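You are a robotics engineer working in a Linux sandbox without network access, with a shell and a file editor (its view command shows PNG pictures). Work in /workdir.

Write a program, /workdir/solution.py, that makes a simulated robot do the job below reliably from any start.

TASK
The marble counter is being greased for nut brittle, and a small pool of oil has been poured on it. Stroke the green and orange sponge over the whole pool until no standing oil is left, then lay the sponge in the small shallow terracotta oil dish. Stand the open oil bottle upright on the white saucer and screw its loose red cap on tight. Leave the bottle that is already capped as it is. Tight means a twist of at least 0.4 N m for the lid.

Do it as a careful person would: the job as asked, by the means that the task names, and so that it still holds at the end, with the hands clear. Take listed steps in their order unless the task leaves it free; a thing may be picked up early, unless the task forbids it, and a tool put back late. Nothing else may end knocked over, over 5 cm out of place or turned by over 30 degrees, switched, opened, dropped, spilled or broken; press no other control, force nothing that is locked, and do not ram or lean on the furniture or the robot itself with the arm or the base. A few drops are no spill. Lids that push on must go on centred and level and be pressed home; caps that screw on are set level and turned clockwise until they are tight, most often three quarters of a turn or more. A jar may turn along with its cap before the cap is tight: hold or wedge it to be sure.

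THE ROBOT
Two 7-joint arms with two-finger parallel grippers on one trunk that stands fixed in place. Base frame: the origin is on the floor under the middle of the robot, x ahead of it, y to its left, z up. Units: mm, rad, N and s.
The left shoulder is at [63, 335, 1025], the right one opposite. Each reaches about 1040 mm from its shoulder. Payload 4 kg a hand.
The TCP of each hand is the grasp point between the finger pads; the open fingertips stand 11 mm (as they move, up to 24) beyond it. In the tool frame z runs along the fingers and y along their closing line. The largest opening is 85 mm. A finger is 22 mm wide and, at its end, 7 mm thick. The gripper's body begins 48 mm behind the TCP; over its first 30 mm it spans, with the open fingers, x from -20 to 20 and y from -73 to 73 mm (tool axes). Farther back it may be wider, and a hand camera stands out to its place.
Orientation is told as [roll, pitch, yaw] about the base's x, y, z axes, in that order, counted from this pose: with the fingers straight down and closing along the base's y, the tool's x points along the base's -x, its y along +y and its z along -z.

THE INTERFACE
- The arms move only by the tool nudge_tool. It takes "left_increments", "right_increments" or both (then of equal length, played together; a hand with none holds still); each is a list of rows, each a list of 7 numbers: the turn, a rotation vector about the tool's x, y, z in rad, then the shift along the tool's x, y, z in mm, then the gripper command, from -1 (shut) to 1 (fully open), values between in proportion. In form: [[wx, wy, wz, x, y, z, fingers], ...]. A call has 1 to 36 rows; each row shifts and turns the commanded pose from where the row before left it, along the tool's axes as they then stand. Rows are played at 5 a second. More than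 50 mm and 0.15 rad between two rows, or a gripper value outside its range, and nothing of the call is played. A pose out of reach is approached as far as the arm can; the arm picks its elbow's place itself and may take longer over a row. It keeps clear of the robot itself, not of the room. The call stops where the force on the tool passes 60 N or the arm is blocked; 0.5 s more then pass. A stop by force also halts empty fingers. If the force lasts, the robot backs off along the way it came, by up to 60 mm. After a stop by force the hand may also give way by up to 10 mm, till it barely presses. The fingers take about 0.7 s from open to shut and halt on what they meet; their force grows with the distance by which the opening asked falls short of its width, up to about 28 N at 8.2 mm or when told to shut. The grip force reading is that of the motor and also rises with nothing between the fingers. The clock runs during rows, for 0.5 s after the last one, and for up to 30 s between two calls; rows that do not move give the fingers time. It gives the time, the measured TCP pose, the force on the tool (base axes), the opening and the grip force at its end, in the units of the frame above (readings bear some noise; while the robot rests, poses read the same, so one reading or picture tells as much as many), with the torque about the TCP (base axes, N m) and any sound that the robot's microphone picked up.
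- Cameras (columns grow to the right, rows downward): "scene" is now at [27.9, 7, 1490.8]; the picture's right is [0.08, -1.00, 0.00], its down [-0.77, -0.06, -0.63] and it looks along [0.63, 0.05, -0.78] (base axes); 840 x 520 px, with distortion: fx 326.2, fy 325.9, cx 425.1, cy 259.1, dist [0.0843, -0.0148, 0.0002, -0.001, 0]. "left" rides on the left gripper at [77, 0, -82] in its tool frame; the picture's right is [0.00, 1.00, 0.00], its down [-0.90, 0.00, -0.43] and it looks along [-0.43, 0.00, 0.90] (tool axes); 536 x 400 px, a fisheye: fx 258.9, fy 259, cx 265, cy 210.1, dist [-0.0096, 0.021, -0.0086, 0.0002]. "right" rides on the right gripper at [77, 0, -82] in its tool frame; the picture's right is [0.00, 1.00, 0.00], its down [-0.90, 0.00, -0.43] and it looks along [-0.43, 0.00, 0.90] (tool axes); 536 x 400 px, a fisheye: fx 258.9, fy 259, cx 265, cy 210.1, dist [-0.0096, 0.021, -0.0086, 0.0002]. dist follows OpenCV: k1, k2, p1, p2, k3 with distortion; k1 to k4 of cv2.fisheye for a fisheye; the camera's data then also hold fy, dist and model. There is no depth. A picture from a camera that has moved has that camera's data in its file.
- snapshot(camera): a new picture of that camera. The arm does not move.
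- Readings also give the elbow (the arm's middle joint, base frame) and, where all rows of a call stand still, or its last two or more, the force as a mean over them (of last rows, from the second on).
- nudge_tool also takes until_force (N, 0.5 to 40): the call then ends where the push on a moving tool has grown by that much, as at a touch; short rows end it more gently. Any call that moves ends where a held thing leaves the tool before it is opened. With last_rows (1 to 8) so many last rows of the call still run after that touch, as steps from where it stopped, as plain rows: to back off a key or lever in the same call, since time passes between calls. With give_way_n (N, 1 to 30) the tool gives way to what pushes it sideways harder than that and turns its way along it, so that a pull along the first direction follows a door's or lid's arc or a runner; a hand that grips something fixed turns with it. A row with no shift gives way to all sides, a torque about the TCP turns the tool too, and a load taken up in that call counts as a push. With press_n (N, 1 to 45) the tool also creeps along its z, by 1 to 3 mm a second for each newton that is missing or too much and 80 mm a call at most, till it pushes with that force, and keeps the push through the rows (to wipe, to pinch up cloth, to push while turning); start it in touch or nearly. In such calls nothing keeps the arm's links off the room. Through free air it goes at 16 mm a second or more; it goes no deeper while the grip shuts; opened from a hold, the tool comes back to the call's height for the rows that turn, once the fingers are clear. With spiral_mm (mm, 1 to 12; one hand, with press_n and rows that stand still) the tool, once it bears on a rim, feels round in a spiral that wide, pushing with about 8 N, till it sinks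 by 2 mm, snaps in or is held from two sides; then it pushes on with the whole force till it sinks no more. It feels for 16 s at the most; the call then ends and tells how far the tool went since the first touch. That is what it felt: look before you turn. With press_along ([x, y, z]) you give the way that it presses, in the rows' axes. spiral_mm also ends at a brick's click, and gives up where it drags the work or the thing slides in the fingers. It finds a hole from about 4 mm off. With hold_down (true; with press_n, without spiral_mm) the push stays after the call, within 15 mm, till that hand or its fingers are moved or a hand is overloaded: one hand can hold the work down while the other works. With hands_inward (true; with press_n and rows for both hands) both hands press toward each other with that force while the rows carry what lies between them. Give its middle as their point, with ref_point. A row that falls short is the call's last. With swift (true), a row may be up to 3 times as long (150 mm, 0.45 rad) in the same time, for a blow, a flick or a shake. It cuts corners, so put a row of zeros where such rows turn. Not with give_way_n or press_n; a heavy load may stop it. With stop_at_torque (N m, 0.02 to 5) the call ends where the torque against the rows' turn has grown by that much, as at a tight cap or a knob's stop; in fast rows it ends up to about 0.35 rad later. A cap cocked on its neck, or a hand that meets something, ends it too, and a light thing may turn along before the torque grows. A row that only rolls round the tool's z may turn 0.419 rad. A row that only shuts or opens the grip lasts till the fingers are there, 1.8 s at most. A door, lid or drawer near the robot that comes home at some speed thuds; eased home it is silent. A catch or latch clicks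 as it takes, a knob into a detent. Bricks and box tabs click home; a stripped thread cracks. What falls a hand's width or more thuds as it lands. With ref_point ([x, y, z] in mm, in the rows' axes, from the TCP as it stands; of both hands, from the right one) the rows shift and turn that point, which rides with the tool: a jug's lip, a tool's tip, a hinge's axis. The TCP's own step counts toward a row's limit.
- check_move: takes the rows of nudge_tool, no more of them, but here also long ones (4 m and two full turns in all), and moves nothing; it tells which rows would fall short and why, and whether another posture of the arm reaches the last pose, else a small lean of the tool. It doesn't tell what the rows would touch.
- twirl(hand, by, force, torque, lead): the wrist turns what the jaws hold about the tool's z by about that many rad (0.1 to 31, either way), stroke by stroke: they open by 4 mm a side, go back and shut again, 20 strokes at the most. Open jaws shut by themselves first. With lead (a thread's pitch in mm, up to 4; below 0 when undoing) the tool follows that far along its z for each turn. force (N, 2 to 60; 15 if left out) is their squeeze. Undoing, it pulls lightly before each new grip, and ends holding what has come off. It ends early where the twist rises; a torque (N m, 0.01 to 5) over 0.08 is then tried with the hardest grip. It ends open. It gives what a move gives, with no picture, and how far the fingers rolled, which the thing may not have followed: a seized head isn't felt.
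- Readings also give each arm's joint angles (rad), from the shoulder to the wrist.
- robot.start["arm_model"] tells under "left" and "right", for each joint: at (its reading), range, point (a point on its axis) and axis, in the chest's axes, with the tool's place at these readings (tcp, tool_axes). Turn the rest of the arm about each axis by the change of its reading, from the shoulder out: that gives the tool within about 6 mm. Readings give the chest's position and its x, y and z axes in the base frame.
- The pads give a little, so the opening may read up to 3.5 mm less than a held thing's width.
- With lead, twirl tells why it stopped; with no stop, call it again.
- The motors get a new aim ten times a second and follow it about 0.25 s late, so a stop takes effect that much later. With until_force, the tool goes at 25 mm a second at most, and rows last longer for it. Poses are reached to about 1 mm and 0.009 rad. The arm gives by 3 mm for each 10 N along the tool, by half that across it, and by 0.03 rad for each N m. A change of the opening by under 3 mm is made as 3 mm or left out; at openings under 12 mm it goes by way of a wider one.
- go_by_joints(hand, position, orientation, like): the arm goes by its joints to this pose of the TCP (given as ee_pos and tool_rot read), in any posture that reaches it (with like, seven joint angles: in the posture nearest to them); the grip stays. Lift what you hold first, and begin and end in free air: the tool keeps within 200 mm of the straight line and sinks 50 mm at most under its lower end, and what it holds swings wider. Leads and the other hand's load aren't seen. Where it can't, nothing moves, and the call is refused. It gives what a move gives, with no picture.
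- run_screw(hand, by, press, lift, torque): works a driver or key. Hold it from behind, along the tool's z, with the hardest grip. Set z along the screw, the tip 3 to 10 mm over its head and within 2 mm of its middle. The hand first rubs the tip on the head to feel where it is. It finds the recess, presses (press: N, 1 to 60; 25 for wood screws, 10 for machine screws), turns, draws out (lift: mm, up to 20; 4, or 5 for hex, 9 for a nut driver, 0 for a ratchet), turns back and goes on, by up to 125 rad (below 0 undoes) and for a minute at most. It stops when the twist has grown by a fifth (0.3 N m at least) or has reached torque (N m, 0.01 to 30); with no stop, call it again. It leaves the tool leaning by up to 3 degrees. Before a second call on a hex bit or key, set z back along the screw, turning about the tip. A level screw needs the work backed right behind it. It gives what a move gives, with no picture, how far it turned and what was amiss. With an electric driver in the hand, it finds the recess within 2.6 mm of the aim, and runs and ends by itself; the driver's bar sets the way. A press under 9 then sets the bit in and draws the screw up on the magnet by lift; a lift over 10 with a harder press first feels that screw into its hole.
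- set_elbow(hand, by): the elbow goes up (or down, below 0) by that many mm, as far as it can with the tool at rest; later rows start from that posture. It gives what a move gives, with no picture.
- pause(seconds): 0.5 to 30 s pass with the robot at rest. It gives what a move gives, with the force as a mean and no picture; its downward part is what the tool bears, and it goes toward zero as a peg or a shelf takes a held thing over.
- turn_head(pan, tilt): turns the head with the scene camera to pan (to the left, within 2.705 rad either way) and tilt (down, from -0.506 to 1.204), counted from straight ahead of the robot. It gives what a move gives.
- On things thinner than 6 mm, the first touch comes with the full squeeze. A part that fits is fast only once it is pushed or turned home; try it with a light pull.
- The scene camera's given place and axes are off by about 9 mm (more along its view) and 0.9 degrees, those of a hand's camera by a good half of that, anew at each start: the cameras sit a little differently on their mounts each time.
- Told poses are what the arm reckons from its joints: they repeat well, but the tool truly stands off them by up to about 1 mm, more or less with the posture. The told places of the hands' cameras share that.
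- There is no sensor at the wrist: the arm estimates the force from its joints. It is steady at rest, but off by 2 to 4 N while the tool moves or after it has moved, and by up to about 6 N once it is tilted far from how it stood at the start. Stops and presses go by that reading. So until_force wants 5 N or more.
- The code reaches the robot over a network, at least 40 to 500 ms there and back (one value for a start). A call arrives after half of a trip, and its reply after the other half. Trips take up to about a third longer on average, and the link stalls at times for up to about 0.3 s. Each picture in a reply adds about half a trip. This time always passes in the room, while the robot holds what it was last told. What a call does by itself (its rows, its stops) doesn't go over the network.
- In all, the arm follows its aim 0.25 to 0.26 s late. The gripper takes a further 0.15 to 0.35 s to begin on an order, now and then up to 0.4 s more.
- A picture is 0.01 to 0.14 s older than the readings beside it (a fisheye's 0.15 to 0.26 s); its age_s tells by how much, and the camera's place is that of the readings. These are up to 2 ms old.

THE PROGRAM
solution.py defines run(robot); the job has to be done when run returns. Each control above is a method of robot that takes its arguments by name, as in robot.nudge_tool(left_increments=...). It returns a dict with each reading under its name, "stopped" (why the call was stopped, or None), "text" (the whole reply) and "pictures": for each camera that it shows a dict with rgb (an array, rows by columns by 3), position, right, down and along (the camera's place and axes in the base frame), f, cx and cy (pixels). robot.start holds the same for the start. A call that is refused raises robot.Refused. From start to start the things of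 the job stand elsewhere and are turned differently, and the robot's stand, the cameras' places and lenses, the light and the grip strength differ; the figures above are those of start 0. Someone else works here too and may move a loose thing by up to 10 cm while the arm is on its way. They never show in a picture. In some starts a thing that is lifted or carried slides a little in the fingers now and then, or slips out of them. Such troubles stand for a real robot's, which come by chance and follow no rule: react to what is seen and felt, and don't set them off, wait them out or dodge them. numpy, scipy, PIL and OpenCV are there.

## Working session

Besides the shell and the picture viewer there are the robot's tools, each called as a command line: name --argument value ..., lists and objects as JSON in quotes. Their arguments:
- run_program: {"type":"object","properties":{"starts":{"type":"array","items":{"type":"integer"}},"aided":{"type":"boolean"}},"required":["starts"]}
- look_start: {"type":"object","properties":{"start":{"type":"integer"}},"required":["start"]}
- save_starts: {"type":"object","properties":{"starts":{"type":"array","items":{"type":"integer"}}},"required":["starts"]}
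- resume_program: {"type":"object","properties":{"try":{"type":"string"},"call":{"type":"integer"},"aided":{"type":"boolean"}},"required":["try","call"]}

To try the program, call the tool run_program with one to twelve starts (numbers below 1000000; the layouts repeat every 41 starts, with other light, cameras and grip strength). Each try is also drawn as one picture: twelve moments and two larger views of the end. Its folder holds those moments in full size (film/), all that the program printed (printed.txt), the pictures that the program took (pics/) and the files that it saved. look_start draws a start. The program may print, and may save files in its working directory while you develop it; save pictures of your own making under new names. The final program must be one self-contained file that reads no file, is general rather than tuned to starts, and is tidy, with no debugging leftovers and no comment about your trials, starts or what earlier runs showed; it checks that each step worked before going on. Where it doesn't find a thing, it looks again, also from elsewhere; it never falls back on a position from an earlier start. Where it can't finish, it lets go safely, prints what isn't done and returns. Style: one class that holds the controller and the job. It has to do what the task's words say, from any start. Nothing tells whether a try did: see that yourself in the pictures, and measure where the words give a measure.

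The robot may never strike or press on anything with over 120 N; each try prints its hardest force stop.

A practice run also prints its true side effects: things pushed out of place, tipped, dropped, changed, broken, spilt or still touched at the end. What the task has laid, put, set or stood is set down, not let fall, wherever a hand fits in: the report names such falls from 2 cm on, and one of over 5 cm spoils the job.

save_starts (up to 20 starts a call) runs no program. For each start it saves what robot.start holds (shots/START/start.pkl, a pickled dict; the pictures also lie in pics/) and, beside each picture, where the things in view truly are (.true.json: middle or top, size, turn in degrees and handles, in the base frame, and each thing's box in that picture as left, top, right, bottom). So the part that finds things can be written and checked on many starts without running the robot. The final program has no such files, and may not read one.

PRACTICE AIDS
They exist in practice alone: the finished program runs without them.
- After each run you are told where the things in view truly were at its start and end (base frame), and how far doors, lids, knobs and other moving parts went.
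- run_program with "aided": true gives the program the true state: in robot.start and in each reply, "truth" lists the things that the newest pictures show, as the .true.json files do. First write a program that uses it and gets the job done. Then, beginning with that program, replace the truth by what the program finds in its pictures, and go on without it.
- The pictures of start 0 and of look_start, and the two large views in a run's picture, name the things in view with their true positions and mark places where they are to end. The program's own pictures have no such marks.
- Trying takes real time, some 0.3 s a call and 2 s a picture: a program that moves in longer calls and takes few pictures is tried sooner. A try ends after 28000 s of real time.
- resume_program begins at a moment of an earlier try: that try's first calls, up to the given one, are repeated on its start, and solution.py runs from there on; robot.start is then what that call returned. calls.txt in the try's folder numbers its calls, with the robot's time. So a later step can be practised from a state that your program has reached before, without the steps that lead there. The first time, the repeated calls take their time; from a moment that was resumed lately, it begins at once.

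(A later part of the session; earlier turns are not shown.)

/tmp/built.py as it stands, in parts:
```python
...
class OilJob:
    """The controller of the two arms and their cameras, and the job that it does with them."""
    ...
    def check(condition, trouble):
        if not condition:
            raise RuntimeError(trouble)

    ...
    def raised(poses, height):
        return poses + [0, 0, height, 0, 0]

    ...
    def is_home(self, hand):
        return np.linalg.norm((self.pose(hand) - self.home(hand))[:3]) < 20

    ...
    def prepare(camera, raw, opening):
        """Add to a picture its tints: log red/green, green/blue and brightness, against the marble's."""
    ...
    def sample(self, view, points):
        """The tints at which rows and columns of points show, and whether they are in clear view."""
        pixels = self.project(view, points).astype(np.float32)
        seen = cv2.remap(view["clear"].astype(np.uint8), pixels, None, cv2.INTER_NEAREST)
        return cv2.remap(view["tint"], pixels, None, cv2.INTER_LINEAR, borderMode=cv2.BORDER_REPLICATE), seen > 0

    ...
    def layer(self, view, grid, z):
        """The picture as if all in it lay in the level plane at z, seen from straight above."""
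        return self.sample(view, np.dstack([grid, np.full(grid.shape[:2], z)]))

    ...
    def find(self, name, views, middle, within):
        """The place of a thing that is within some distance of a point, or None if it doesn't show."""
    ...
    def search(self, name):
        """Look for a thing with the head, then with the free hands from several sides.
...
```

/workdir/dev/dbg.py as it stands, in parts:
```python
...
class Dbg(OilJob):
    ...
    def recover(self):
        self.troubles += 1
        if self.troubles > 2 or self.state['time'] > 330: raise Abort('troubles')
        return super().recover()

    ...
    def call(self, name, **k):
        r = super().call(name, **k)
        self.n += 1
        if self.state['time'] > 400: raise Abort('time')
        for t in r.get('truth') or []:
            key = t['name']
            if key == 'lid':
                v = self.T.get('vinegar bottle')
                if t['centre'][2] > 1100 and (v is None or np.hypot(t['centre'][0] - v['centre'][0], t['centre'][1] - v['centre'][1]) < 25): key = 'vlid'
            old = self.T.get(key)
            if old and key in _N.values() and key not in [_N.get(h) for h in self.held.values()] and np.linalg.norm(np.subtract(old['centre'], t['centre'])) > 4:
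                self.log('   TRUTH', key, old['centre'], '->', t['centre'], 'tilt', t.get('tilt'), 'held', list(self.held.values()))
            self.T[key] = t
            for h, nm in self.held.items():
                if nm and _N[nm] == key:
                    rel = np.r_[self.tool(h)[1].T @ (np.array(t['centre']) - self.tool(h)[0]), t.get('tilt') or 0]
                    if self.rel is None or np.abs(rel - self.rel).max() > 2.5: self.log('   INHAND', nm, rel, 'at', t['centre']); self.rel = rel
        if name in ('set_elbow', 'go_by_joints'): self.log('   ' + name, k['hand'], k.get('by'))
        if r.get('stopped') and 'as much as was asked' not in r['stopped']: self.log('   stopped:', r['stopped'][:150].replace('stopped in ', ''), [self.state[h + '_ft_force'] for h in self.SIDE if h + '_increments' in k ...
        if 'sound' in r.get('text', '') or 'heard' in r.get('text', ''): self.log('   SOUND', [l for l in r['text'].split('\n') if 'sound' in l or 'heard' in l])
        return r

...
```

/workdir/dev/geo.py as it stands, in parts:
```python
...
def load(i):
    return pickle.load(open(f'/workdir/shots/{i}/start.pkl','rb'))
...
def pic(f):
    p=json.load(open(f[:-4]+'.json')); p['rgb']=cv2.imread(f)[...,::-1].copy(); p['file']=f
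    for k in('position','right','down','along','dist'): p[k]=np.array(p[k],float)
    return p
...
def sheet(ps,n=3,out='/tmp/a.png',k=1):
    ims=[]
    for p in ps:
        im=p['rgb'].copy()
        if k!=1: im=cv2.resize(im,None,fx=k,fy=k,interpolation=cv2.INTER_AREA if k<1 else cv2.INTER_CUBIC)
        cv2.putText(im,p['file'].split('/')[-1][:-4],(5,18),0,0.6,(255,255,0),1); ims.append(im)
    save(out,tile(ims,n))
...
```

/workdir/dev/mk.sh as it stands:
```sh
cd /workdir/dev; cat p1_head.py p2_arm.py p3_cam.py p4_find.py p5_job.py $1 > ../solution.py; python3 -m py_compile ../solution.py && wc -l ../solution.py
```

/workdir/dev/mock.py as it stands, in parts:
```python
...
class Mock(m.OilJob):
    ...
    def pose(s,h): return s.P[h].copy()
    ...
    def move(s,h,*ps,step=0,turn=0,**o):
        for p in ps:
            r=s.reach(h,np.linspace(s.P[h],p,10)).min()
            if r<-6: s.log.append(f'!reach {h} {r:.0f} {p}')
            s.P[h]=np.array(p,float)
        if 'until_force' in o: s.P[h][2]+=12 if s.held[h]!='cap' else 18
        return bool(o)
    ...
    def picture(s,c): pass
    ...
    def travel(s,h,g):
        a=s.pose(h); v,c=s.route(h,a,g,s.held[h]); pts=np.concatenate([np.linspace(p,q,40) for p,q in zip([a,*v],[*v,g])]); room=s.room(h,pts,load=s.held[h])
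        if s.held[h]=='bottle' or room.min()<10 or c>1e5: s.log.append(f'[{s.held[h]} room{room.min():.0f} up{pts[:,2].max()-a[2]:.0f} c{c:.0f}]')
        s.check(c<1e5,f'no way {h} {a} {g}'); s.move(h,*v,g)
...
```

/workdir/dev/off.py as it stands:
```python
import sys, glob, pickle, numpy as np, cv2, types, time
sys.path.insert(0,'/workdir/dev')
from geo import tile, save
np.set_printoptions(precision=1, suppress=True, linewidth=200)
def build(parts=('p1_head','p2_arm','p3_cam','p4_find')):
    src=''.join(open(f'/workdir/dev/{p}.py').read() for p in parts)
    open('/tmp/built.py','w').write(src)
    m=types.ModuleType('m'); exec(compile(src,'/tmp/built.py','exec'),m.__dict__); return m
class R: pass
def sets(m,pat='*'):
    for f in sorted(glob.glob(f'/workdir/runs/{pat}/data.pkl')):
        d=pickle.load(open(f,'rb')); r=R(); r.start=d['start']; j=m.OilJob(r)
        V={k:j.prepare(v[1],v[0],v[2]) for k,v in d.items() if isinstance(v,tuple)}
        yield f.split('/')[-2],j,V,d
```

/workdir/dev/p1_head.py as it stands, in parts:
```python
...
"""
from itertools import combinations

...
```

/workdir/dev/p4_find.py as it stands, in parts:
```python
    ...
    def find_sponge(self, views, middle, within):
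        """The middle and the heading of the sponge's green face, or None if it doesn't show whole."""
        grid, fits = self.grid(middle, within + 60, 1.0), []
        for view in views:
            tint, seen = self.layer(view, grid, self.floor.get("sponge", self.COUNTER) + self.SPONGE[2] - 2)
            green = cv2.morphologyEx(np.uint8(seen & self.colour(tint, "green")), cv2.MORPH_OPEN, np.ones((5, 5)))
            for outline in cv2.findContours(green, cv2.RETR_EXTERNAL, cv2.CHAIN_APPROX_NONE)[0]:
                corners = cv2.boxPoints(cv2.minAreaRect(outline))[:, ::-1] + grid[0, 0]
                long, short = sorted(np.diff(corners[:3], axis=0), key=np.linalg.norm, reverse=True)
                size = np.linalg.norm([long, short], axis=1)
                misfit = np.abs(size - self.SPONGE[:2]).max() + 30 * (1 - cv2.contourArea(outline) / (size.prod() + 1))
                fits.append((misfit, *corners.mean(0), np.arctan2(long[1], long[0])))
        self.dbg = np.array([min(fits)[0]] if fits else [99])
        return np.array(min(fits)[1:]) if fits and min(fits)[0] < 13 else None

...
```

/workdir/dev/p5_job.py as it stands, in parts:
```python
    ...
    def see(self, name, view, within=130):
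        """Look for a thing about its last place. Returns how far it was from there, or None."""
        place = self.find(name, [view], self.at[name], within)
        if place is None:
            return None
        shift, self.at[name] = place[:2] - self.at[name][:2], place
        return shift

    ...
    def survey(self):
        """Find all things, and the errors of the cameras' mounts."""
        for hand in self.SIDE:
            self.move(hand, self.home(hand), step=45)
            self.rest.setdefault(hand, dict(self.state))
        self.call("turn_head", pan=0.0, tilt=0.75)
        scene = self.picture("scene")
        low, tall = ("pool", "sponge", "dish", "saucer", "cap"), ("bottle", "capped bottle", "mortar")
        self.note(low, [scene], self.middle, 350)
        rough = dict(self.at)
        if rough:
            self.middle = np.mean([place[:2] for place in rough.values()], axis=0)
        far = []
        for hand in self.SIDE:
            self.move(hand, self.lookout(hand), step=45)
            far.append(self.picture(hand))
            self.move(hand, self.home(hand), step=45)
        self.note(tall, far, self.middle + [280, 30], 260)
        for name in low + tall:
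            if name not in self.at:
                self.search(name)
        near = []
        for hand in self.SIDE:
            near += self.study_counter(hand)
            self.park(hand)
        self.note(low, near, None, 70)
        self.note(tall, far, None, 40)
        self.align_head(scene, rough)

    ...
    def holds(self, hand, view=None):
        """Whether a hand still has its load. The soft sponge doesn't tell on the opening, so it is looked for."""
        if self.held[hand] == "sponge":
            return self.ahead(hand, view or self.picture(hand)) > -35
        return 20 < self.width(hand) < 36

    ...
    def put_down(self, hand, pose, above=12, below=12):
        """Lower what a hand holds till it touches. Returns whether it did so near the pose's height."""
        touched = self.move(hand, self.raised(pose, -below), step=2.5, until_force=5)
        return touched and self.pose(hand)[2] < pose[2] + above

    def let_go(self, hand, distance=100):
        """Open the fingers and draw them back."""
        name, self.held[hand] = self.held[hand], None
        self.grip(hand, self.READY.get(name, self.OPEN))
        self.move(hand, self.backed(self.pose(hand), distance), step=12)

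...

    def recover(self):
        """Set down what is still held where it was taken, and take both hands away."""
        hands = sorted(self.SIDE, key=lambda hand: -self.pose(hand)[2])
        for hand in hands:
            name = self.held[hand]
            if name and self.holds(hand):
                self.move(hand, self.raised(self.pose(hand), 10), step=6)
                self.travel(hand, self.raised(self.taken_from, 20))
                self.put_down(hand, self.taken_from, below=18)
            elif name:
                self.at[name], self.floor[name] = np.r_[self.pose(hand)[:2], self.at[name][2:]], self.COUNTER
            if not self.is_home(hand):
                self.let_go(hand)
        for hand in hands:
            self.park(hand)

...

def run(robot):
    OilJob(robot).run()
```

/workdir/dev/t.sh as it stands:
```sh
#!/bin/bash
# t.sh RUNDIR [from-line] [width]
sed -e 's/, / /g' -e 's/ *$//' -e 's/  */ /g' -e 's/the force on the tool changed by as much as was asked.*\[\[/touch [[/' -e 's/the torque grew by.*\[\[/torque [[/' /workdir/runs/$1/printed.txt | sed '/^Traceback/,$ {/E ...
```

```bash
cd /workdir; cat dev/geo.py | head -60; for s in 1 2 3 4 5 6; do dev/t.sh 016_start$s 1 | grep -n "put_down sponge"; done; dev/t.sh 016_start1 20 | head -40; cat runs/016_start1/pics/085_left.json
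```

```text
import pickle, json, numpy as np, cv2
def load(i):
    return pickle.load(open(f'/workdir/shots/{i}/start.pkl','rb'))
def truth(i):
    T={}
    for c in ['scene','left','right']:
        for t in json.load(open(f'/workdir/shots/{i}/pics/000_{c}.true.json'))['things']:
            T.setdefault(t['name'],t)
    return T
def project(p,P):
    P=np.asarray(P,float); R=np.array([p['right'],p['down'],p['along']],float)
    c=(P-np.array(p['position']))@R.T
    d=p['dist']
    if p['model']=='fisheye':
        r=np.hypot(c[...,0],c[...,1])+1e-9; th=np.arctan2(r,c[...,2])
        td=th*(1+d[0]*th**2+d[1]*th**4+d[2]*th**6+d[3]*th**8)
        x=c[...,0]/r*td; y=c[...,1]/r*td
    else:
        a=c[...,0]/c[...,2]; b=c[...,1]/c[...,2]; r2=a*a+b*b
        k=1+d[0]*r2+d[1]*r2**2+d[4]*r2**3
        x=a*k+2*d[2]*a*b+d[3]*(r2+2*a*a); y=b*k+d[2]*(r2+2*b*b)+2*d[3]*a*b
    return np.stack([p['f']*x+p['cx'],p['fy']*y+p['cy']],-1)
def tile(ims,n):
    h=max(i.shape[0] for i in ims); w=max(i.shape[1] for i in ims)
    rows=-(-len(ims)//n)
    o=np.zeros((rows*h,n*w,3),np.uint8)
    for k,i in enumerate(ims):
        o[k//n*h:k//n*h+i.shape[0],k%n*w:k%n*w+i.shape[1]]=i
    return o
def save(n,rgb): cv2.imwrite(n,rgb[...,::-1])
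import glob
def pic(f):
    p=json.load(open(f[:-4]+'.json')); p['rgb']=cv2.imread(f)[...,::-1].copy(); p['file']=f
    for k in('position','right','down','along','dist'): p[k]=np.array(p[k],float)
    return p
def rundir(r): return glob.glob(f'/workdir/runs/{int(r):03d}_*')[0]
def pics(r,pat='*'): return [pic(f) for f in sorted(glob.glob(f'{rundir(r)}/pics/{pat}.png'))]
def sheet(ps,n=3,out='/tmp/a.png',k=1):
    ims=[]
    for p in ps:
        im=p['rgb'].copy()
        if k!=1: im=cv2.resize(im,None,fx=k,fy=k,interpolation=cv2.INTER_AREA if k<1 else cv2.INTER_CUBIC)
        cv2.putText(im,p['file'].split('/')[-1][:-4],(5,18),0,0.6,(255,255,0),1); ims.append(im)
    save(out,tile(ims,n))
def last(): return int(sorted(glob.glob('/workdir/runs/*'))[-1].split('/')[-1][:3])
def overview(r=None,n=5,k=0.65,sel=slice(None)):
    ps=[p for p in pics(r or last()) if '000' not in p['file']]
    for p in ps:
        if 'scene' in p['file']: p['rgb']=cv2.resize(p['rgb'][60:360,230:632],(536,400))
    sheet(ps[sel],n=n,k=k)
36:[81 t146] put_down sponge True [0.6 0.2 0.9]
34:[73 t143] put_down sponge True [ 0.4 -0.2 0.7]
34:[72 t147] put_down sponge True [ 0.1 -0.2 -4.1]
34:[73 t135] put_down sponge True [ 0.3 0.6 -1.8]
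34:[73 t127] put_down sponge True [-0.2 -0. -1.7]
34:[72 t125] put_down sponge True [-0.3 0.8 -3.6]
[39 t69] plan sponge left [ 422. -105.7 962.8] [-100.3 10. ] 214
[43 t76] find sponge ['l'] [ 422.6 -107.1 1.4] err [-0.4 -0.1] score [4.76]
[46 t79] find sponge ['l'] [ 422.8 -106.9 1.4] err [-0.2 0.1] score [5.1]
[49 t83] grip left 44.0 -> 46.0 F 6.2 [ 423.7 -105.4 966. ]
[50 t84] INHAND sponge [-1.4 -0.6 23.7 0. ] at [423.0 -108.0 952.0]
[52 t85] sponge ahead 0.0
[58 t105] sponge ahead 0.0
[60 t106] oil cells 65
[66 t126] sponge ahead 0.0
[68 t127] oil cells 0
[71 t135] sponge ahead 1.0
[73 t136] find dish ['l'] [597.4 -5. ] err [-1.6 -0. ] score [1.08]
[76 t140] sponge ahead 0.0
[78 t142] sponge ahead 0.0
[81 t146] INHAND sponge [-0.6 -0. 19.9 0. ] at [599.0 -5.0 966.0]
[81 t146] stopped: row 9 (left hand): touch [[1.3 1.3 2.8]]
[81 t146] put_down sponge True [0.6 0.2 0.9]
[85 t151] plan bottle left [ 830.5 12.9 1112. ] [-30. 51.] 155
[86 t156] grip left 54.0 -> 54.3 F 0.0 [ 578.7 -2. 1083.3]
[89 t162] find bottle ['l'] [829.5 11.4] err [-0.5 -0.6] score [1.09]
[92 t164] find bottle ['l'] [829.9 10.9] err [-0.1 -1.1] score [1.12]
[95 t169] grip left 0.0 -> 26.2 F 33.6 [ 829.9 11.1 1112.1]
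[96 t170] INHAND bottle [-64.8 -0.3 51.7 0. ] at [830.0 12.0 1041.0]
[101 t184] find saucer ['r'] [ 285.8 -146.1] err [-1.2 -1.1] score [0.68]
[104 t188] stopped: row 10 (left hand): touch [[1.3 0.9 -0.9]]
[104 t188] put_down bottle True [-0. 0.2 0.9]
[105 t190] grip left 54.0 -> 54.3 F 0.1 [ 285.8 -146. 1117.9]
[108 t194] find bottle ['l'] [ 285. -144.7] err [-0. -0.7] score [1.12]
[110 t200] plan bottle left [ 285. -144.7 1001. ] [-140. 80.] 119
[115 t209] find bottle ['r'] [ 284.8 -142.3] err [-0.2 1.7] score [0.8]
[118 t213] find bottle ['r'] [ 284.7 -141.8] err [-0.3 2.2] score [0.78]
[121 t216] grip left 0 -> 65.4 F 33.6 [ 285.6 -142.1 1000.8]
[121 t216] plan cap right [ 618.6 -148.2 956. ] [0. 0.] 187
[122 t218] grip right 58.0 -> 58.5 F 0.0 [ 265.3 -218.7 1236.9]
[125 t223] find cap ['r'] [ 617.7 -149.6] err [-2.3 0.4] score [0.91]
[128 t225] find cap ['r'] [ 618. -149.5] err [-2. 0.5] score [0.92]
[131 t229] grip right 0.0 -> 31.5 F 33.8 [ 618. -150.3 956.2]
[132 t230] INHAND cap [ 2.2 0.6 17.7 0. ] at [620.0 -151.0 951.0]
[133 t238] INHAND cap [ 1.4 0.5 13.4 0. ] at [269.0 -170.0 1168.0]
[135 t239] lid [269.0 -170.0 1168.0] vlid [737.0 36.0 1123.0] bottle [284.0 -143.0 1034.0] 0 pose [ 268. -171.2 1181.1]
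{"position": [380.8, 16.7, 1118.2], "right": [-0.1758, 0.9844, -0.0015], "down": [0.9492, 0.1699, 0.2649], "along": [0.261, 0.0451, -0.9643], "f": 258.9, "cx": 265.0, "cy": 210.1, "fy": 259.0, "dist": [-0.0096, 0.021, -0.0086, 0.0002], "model": "fisheye", "age_s": 0.168}
```

```bash
cd /workdir/dev; python3 - <<'E'
from geo import *
import re
ps=[]
for s in range(1,7):
    d=f'/workdir/runs/016_start{s}'
    n=int(re.search(r'\[(\d+) t\d+\] put_down sponge',open(d+'/printed.txt').read()).group(1))
    f=[f for f in sorted(glob.glob(d+'/pics/*.png')) if int(f.split('/')[-1][:3])>n][0]
    ps.append(pic(f)); print(f)
sheet(ps,3)
E
```

```text
/workdir/runs/016_start1/pics/085_left.png
/workdir/runs/016_start2/pics/075_left.png
/workdir/runs/016_start3/pics/076_right.png
/workdir/runs/016_start4/pics/075_right.png
/workdir/runs/016_start5/pics/074_right.png
/workdir/runs/016_start6/pics/073_right.png
```

View /tmp/a.png

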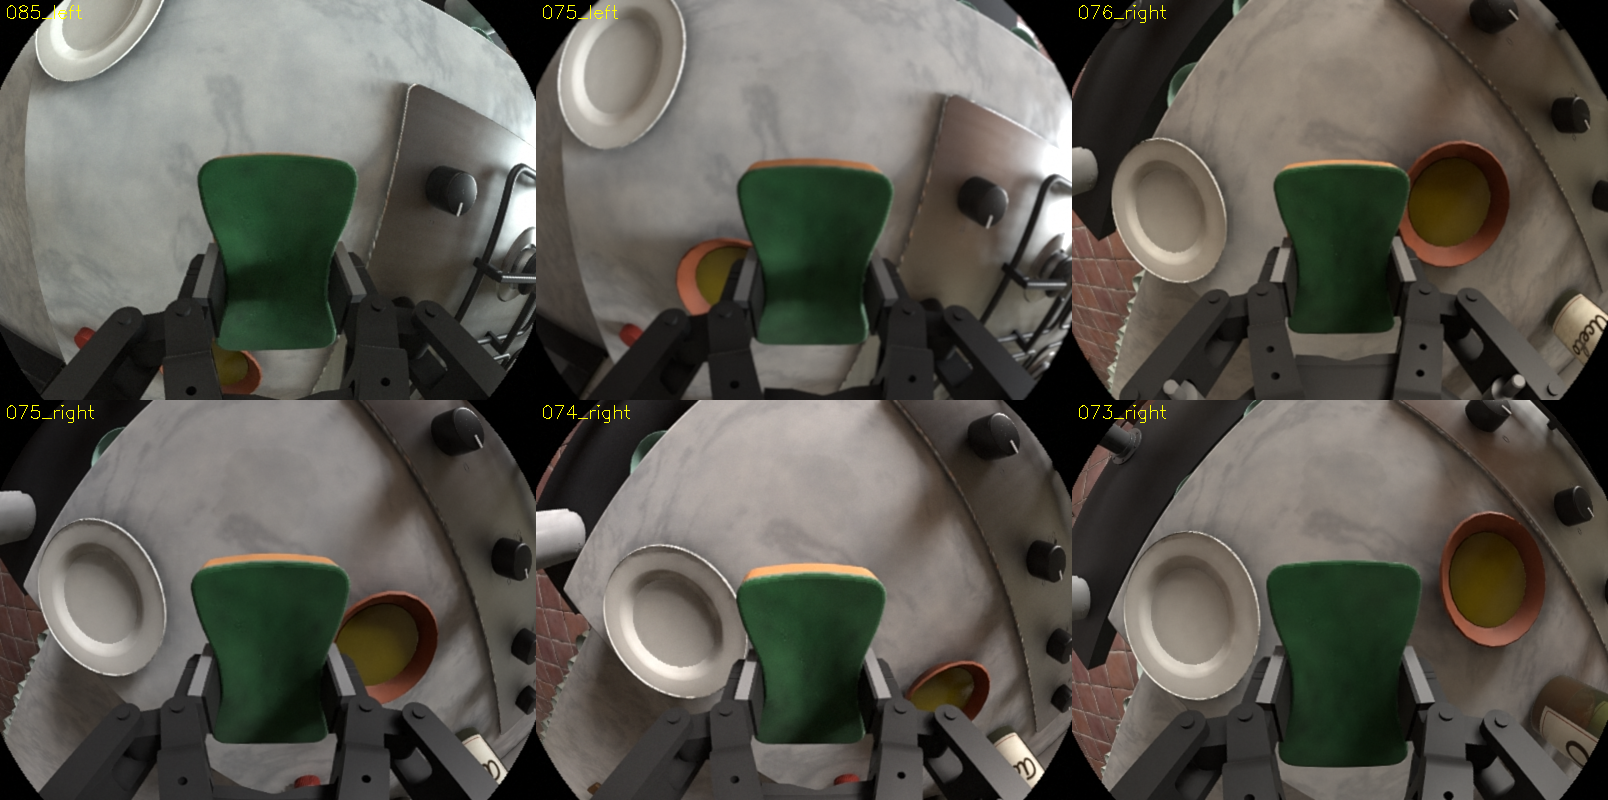

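```bash
cd /workdir/dev; python3 - <<'E'
from geo import *
import re
ps=[]
for s in range(1,7):
    d=f'/workdir/runs/016_start{s}'
    n=int(re.search(r'\[(\d+) t\d+\] put_down sponge',open(d+'/printed.txt').read()).group(1))
    fs=[f for f in sorted(glob.glob(d+'/pics/*.png')) if int(f.split('/')[-1][:3])>n]
    ps.append(pic(fs[5])); print(fs[:7])
sheet(ps,3,k=0.75)
E
sed -n 75,110p ../runs/016_start1/calls.txt | cut -c1-100
```

```text
['/workdir/runs/016_start1/pics/085_left.png', '/workdir/runs/016_start1/pics/087_left.png', '/workdir/runs/016_start1/pics/091_left.png', '/workdir/runs/016_start1/pics/093_left.png', '/workdir/runs/016_start1/pics/096_left.png', '/workdir/runs/016_start1/pics/099_left.png', '/workdir/runs/016_start1/pics/107_left.png']
['/workdir/runs/016_start2/pics/075_left.png', '/workdir/runs/016_start2/pics/078_left.png', '/workdir/runs/016_start2/pics/082_left.png', '/workdir/runs/016_start2/pics/084_left.png', '/workdir/runs/016_start2/pics/088_left.png', '/workdir/runs/016_start2/pics/090_left.png', '/workdir/runs/016_start2/pics/098_left.png']
['/workdir/runs/016_start3/pics/076_right.png', '/workdir/runs/016_start3/pics/079_right.png', '/workdir/runs/016_start3/pics/082_right.png', '/workdir/runs/016_start3/pics/085_right.png', '/workdir/runs/016_start3/pics/088_right.png', '/workdir/runs/016_start3/pics/090_right.png', '/workdir/runs/016_start3/pics/098_right.png']
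['/workdir/runs/016_start4/pics/075_right.png', '/workdir/runs/016_start4/pics/078_right.png', '/workdir/runs/016_start4/pics/081_right.png', '/workdir/runs/016_start4/pics/084_right.png', '/workdir/runs/016_start4/pics/087_right.png', '/workdir/runs/016_start4/pics/089_right.png', '/workdir/runs/016_start4/pics/097_right.png']
['/workdir/runs/016_start5/pics/074_right.png', '/workdir/runs/016_start5/pics/076_right.png', '/workdir/runs/016_start5/pics/080_right.png', '/workdir/runs/016_start5/pics/082_right.png', '/workdir/runs/016_start5/pics/086_right.png', '/workdir/runs/016_start5/pics/088_right.png', '/workdir/runs/016_start5/pics/096_right.png']
['/workdir/runs/016_start6/pics/073_right.png', '/workdir/runs/016_start6/pics/076_right.png', '/workdir/runs/016_start6/pics/079_right.png', '/workdir/runs/016_start6/pics/081_right.png', '/workdir/runs/016_start6/pics/085_right.png', '/workdir/runs/016_start6/pics/087_right.png', '/workdir/runs/016_start6/pics/094_right.png']
75 140.4 s pause
76 140.4 s snapshot
77 141.6 s pause
78 141.6 s snapshot
79 142.4 s nudge_tool
80 143.2 s nudge_tool
81 145.7 s nudge_tool
82 147.6 s nudge_tool
83 150.0 s nudge_tool
84 151.0 s pause
85 151.1 s snapshot
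86 156.3 s nudge_tool
87 160.7 s nudge_tool
88 161.8 s pause
89 161.9 s snapshot
90 163.3 s nudge_tool
91 164.4 s pause
92 164.4 s snapshot
93 165.7 s nudge_tool
94 167.4 s nudge_tool
95 169.0 s nudge_tool
96 170.2 s nudge_tool
97 178.9 s nudge_tool
98 180.5 s nudge_tool
99 182.7 s nudge_tool
100 183.7 s pause
101 183.8 s snapshot
102 184.9 s nudge_tool
103 185.6 s nudge_tool
104 188.2 s nudge_tool
105 190.0 s nudge_tool
106 192.6 s nudge_tool
107 193.6 s pause
108 193.7 s snapshot
109 197.5 s nudge_tool
110 199.9 s nudge_tool
```

View /tmp/a.png

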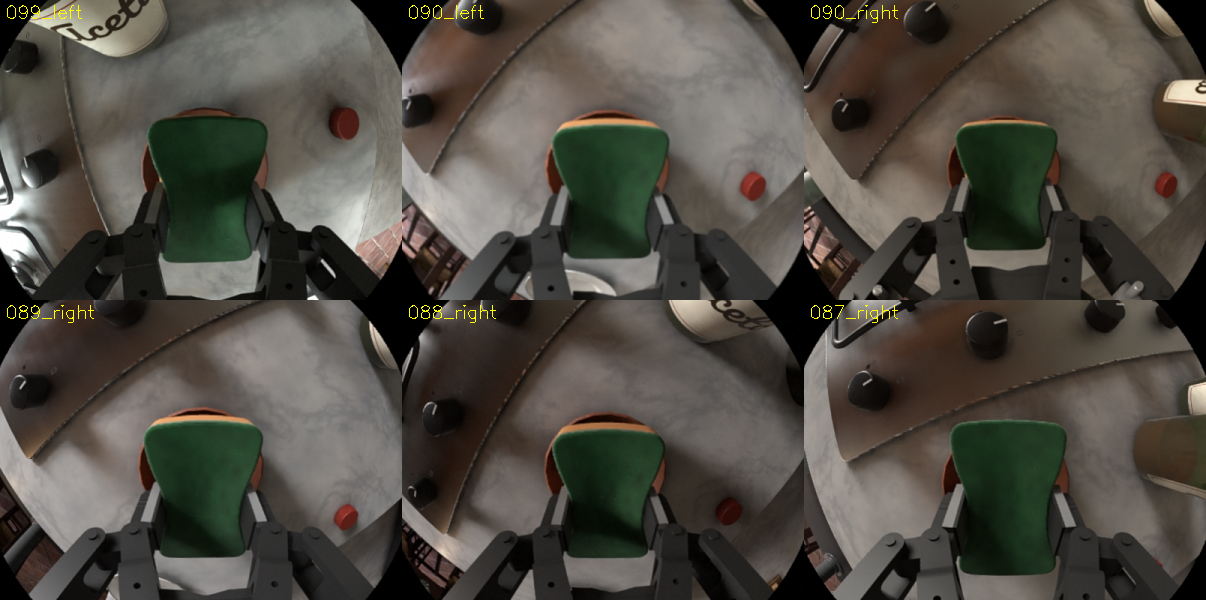

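```bash
cd /workdir/dev; export OMP_NUM_THREADS=1; python3 - <<'E'
from off import *
from geo import *
import re
m=build()
ps=[]
for s,n in zip(range(1,7),['107_left','098_left','098_right','097_right','096_right','094_right']):
    d=f'/workdir/runs/016_start{s}'
    p=pic(f'{d}/pics/{n}.png'); ps.append(p)
    r=R(); r.start=load(s); j=m.OilJob(r); cam=n.split('_')[1]
    txt=open(d+'/printed.txt').read()
    mt=re.findall(r'calib '+cam+r' \w+ \[(.*?)\]',txt)[-1]; j.mount[cam]=np.array(mt.split(),float)
    dish=np.array(re.findall(r"find dish \['.'\] \[(.*?)\]",txt)[-1].split(),float)
    v=j.prepare(cam,p,85)
    for fl in (10,20):
        j.floor['sponge']=930+fl
        q=j.find('sponge',[v],dish,60); print(s,fl,None if q is None else q[:2]-dish,j.dbg)
sheet(ps,3,k=0.75)
E
```

```text
1 10 None [99]
1 20 None [99]
2 10 None [99]
2 20 None [99]
3 10 None [99]
3 20 None [99]
4 10 None [99]
4 20 None [99]
5 10 None [99]
5 20 None [99]
6 10 None [99]
6 20 None [99]
```

View /tmp/a.png

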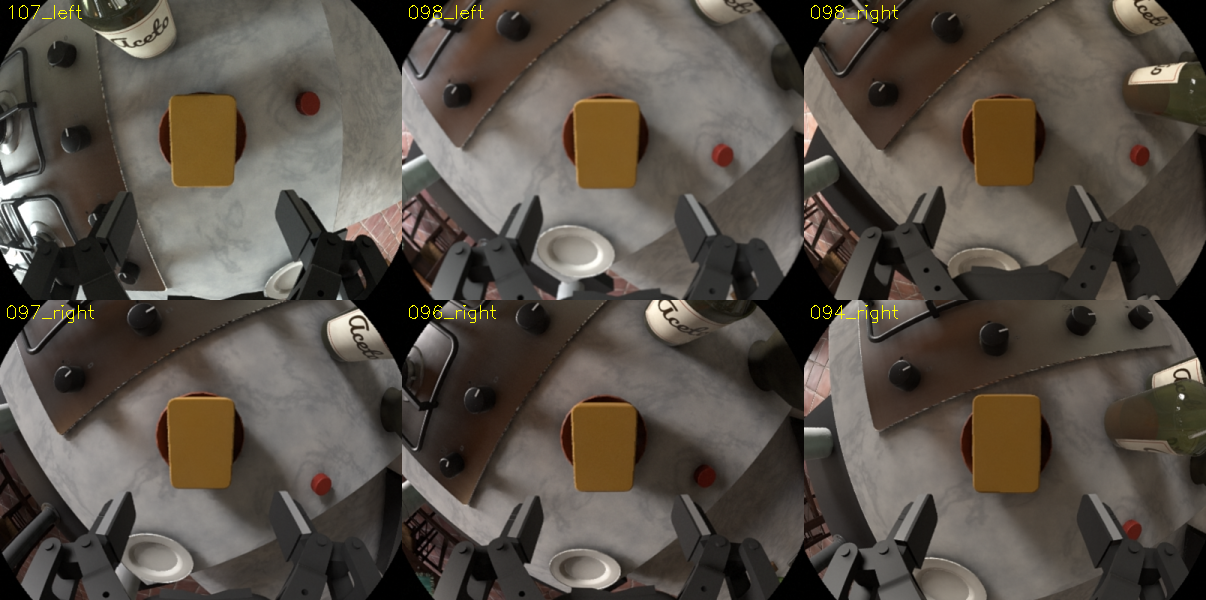

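```bash
cd /workdir/dev; export OMP_NUM_THREADS=1; python3 - <<'E'
s=open('p4_find.py').read()
old=s[s.index('        """The middle and the heading of the sponge'):s.index('                corners = cv2.boxPoints')]
new='''        """The middle and the heading of the sponge's upper face, or None if it doesn't show whole."""
        grid, fits = self.grid(middle, within + 60, 1.0), []
        for view, colour in product(views, ("green", "soaked", "orange")):
            tint, seen = self.layer(view, grid, self.floor.get("sponge", self.COUNTER) + self.SPONGE[2] - 2)
            face = cv2.morphologyEx(np.uint8(seen & self.colour(tint, colour)), cv2.MORPH_OPEN, np.ones((5, 5)))
            for outline in cv2.findContours(face, cv2.RETR_EXTERNAL, cv2.CHAIN_APPROX_NONE)[0]:
'''
s=s.replace(old,new); open('p4_find.py','w').write(s)
s=open('p1_head.py').read().replace("import combinations","import combinations, product"); open('p1_head.py','w').write(s)
E
cat > sp.py <<'E'
from off import *
from geo import *
import re
m=build()
for s,n in zip(range(1,7),['107_left','098_left','098_right','097_right','096_right','094_right']):
    d=f'/workdir/runs/016_start{s}'
    p=pic(f'{d}/pics/{n}.png')
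    r=R(); r.start=load(s); j=m.OilJob(r); cam=n.split('_')[1]
    txt=open(d+'/printed.txt').read()
    mt=re.findall(r'calib '+cam+r' \w+ \[(.*?)\]',txt)[-1]; j.mount[cam]=np.array(mt.split(),float)
    dish=np.array(re.findall(r"find dish \['.'\] \[(.*?)\]",txt)[-1].split(),float)
    v=j.prepare(cam,p,85)
    print(s, j.sample(v,np.array([[[*dish,980]]]))[0].round(2).tolist())
    for fl in (10,20):
        j.floor['sponge']=930+fl
        q=j.find('sponge',[v],dish,60); print(s,fl,None if q is None else q[:2]-dish,j.dbg)
E
python3 sp.py; cat ev.py
```

```text
1 [[[0.2800000011920929, 0.8399999737739563, -0.23000000417232513]]]
1 10 [-0.5 -1.3] [11.8]
1 20 [ 1.4 -1.4] [6.8]
2 [[[0.30000001192092896, 0.8399999737739563, -0.3799999952316284]]]
2 10 [-1.2 -4.4] [9.8]
2 20 [ 0.5 -1.9] [6.6]
3 [[[0.30000001192092896, 0.8899999856948853, -0.38999998569488525]]]
3 10 [-1.4 -3.8] [9.9]
3 20 [-0.2 -1.9] [6.6]
4 [[[0.3199999928474426, 0.8700000047683716, -0.3799999952316284]]]
4 10 [-1.2 -4.7] [10.6]
4 20 [ 0.1 -2. ] [6.7]
5 [[[0.3100000023841858, 0.8299999833106995, -0.33000001311302185]]]
5 10 [-4.3 -5.9] [10.4]
5 20 [-2.  -3.4] [6.3]
6 [[[0.30000001192092896, 0.8999999761581421, -0.3499999940395355]]]
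6 10 [1.4 0.1] [10.6]
6 20 [1.2 0.6] [6.8]
import sys; sys.path.insert(0,'/workdir/dev')
from off import *
from multiprocessing import Pool
N={'pool':None,'sponge':'polishing pad','dish':'board oil dish','saucer':'saucer','cap':'lid','bottle':'oil bottle','capped bottle':'vinegar bottle','mortar':'stone mortar'}
def f(j,name,views,mid,w,tr):
    t=time.time(); p=j.find(name,views,np.array(mid,float),w)
    return ('None' if p is None else '%5.1f,%5.1f'%tuple(p[:2]-tr))+'('+' '.join('%.2f'%x for x in j.dbg)+')'
m=build(); want=sys.argv[1:] or list(N)
def one(pat):
  cv2.setNumThreads(1)
  for n,j,V,d in sets(m,pat):
    T=d['truth']; P=d['P']; O={}; F={}
    S=np.array(T['saucer']['centre'])[:2]
    tr={k:(P+[7,-1] if v is None else np.array(T[v]['centre'][:2])) for k,v in N.items()}
    pre={k:f(j,k,[V['leftfar'],V['rightfar']],[780,0],300,tr[k]) for k in('bottle','capped bottle','mortar')}
    bare=lambda g:(np.linalg.norm(g-S,axis=-1)>90)&(g[...,1]<P[1]+85)&(g[...,0]>P[0]-90)&(g[...,1]>P[1]-205)
    for h in('left','right'): j.calibrate([V[f'{h}{k}'] for k in range(4)],P+[45,-15],bare)
    for k in want:
        far=k in pre
        out=[f(j,k,[V['scene']],[780,0] if far else [560,0],300 if far else 350,tr[k])]
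        if far: out+=[pre[k]]+[f(j,k,[V[v] for v in vs],[780,0],300,tr[k]) for vs in(['leftfar'],['rightfar'],['leftfar','rightfar'])]
        else: out+=[f(j,k,[V[f'{h}{q}'] for q in range(4)],tr[k],60,tr[k]) for h in('left','right')]
        O[k]='%-3s'%n[9:]+' | '.join(out)
        if k=='sponge': continue
        g=j.grid([650,0],470,2.0)
        for v in ('scene','leftfar','rightfar','left0','right0','right2'):
            s=j.likeness(k,V[v],g)*(np.linalg.norm(g-tr[k],axis=-1)>(90 if v=='scene' else 60))
            i=np.unravel_index(s.argmax(),s.shape); F.setdefault(k,[]).append((round(float(s.max()),2),n[9:],v,g[i].astype(int).tolist()))
    return O,F
R=Pool(6).map(one,[f.split('/')[-2] for f in sorted(glob.glob('/workdir/runs/012*/data.pkl'))])
for k in want:
    print(k,sorted(sum([r[1].get(k,[]) for r in R],[]))[::-1][:4])
    for r in R: print('  ',r[0][k])
```

```bash
cd /workdir/dev; export OMP_NUM_THREADS=1; python3 - <<'E'
s=open('p5_job.py').read()
old="""        self.picture(hand)

    def stand_bottle"""
new="""        shift = self.see("sponge", self.picture(hand))
        if shift is None or np.linalg.norm(shift) > 20:
            self.floor["sponge"] = self.COUNTER + 8
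            self.check(False, "the sponge hasn't stayed in the dish")

    def stand_bottle"""
assert old in s; s=s.replace(old,new)
i=s.index("    def recover(self):"); j=s.index("def run(robot):")
s=s[:i]+'''    def put_back(self, hand):
        """Carry a hand's load back over the place where it was taken, or note where it has slipped out."""
        name = self.held[hand]
        if self.holds(hand):
            self.move(hand, self.raised(self.pose(hand), 10), step=6)
            self.travel(hand, self.raised(self.taken_from, 20))
        else:
            self.at[name], self.floor[name] = np.r_[self.pose(hand)[:2], self.at[name][2:]], self.COUNTER
            self.held[hand] = None

    def release(self, hand):
        """Set down what a hand still holds, open it and draw it back."""
        if self.held[hand]:
            self.put_down(hand, self.raised(self.pose(hand), self.taken_from[2] - self.pose(hand)[2]), below=18)
        if not self.is_home(hand):
            self.let_go(hand)

    def recover(self):
        """Empty both hands, the upper one first, and take them away."""
        hands = sorted(self.SIDE, key=lambda hand: -self.pose(hand)[2])
        for hand in hands:
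            if self.held[hand]:
                self.attempt("putting back", self.put_back, hand)
            self.attempt("letting go", self.release, hand)
        for hand in hands:
            self.attempt("clearing the hands", self.park, hand)

    def attempt(self, title, action, *arguments):
        """Do something and return whether it went well."""
        try:
            action(*arguments)
        except (RuntimeError, self.robot.Refused) as trouble:
            print(f"While {title}: {trouble}.")
            return False
        return True

    def run(self):
        steps = {
            "finding the things": self.survey,
            "wiping up the pool": self.wipe_pool,
            "laying the sponge in the dish": self.lay_sponge,
            "standing the bottle on the saucer": self.stand_bottle,
            "screwing the cap on": self.cap_bottle,
        }
        for index, (title, step) in enumerate(steps.items()):
            for _ in range(4):
                if self.attempt(title, step):
                    break
                self.recover()
            else:
                print("Not done:", ", ".join(list(steps)[index:]))
                return
        print("The job is done.")


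'''+s[j:]
open('p5_job.py','w').write(s)
d=open('dbg.py').read()
d=d.replace("self.state['time'] > 400","self.state['time'] > 440").replace("self.state['time'] > 330","self.state['time'] > 350")
open('dbg.py','w').write(d)
E
sh mk.sh dbg.py; python3 mock.py 0 3 4 | cut -c1-200
```

```text
1261 ../solution.py
3 b[774. -17.] 8s sponge:r 31/10 m226 [sponge room8 up27 c348] bottle:r 70/66 m181 [bottle room26 up32 c524] bottle:r 90/80 m143 cap:l -30/30 m133 screw -10/18 m119
4 b[938.  53.] 8s sponge:r 74/5 m229 bottle:l -35/72 m120 [bottle room12 up67 c1800] bottle:l -100/80 m115 cap:r 0/6 m172 screw 130/0 m129
```

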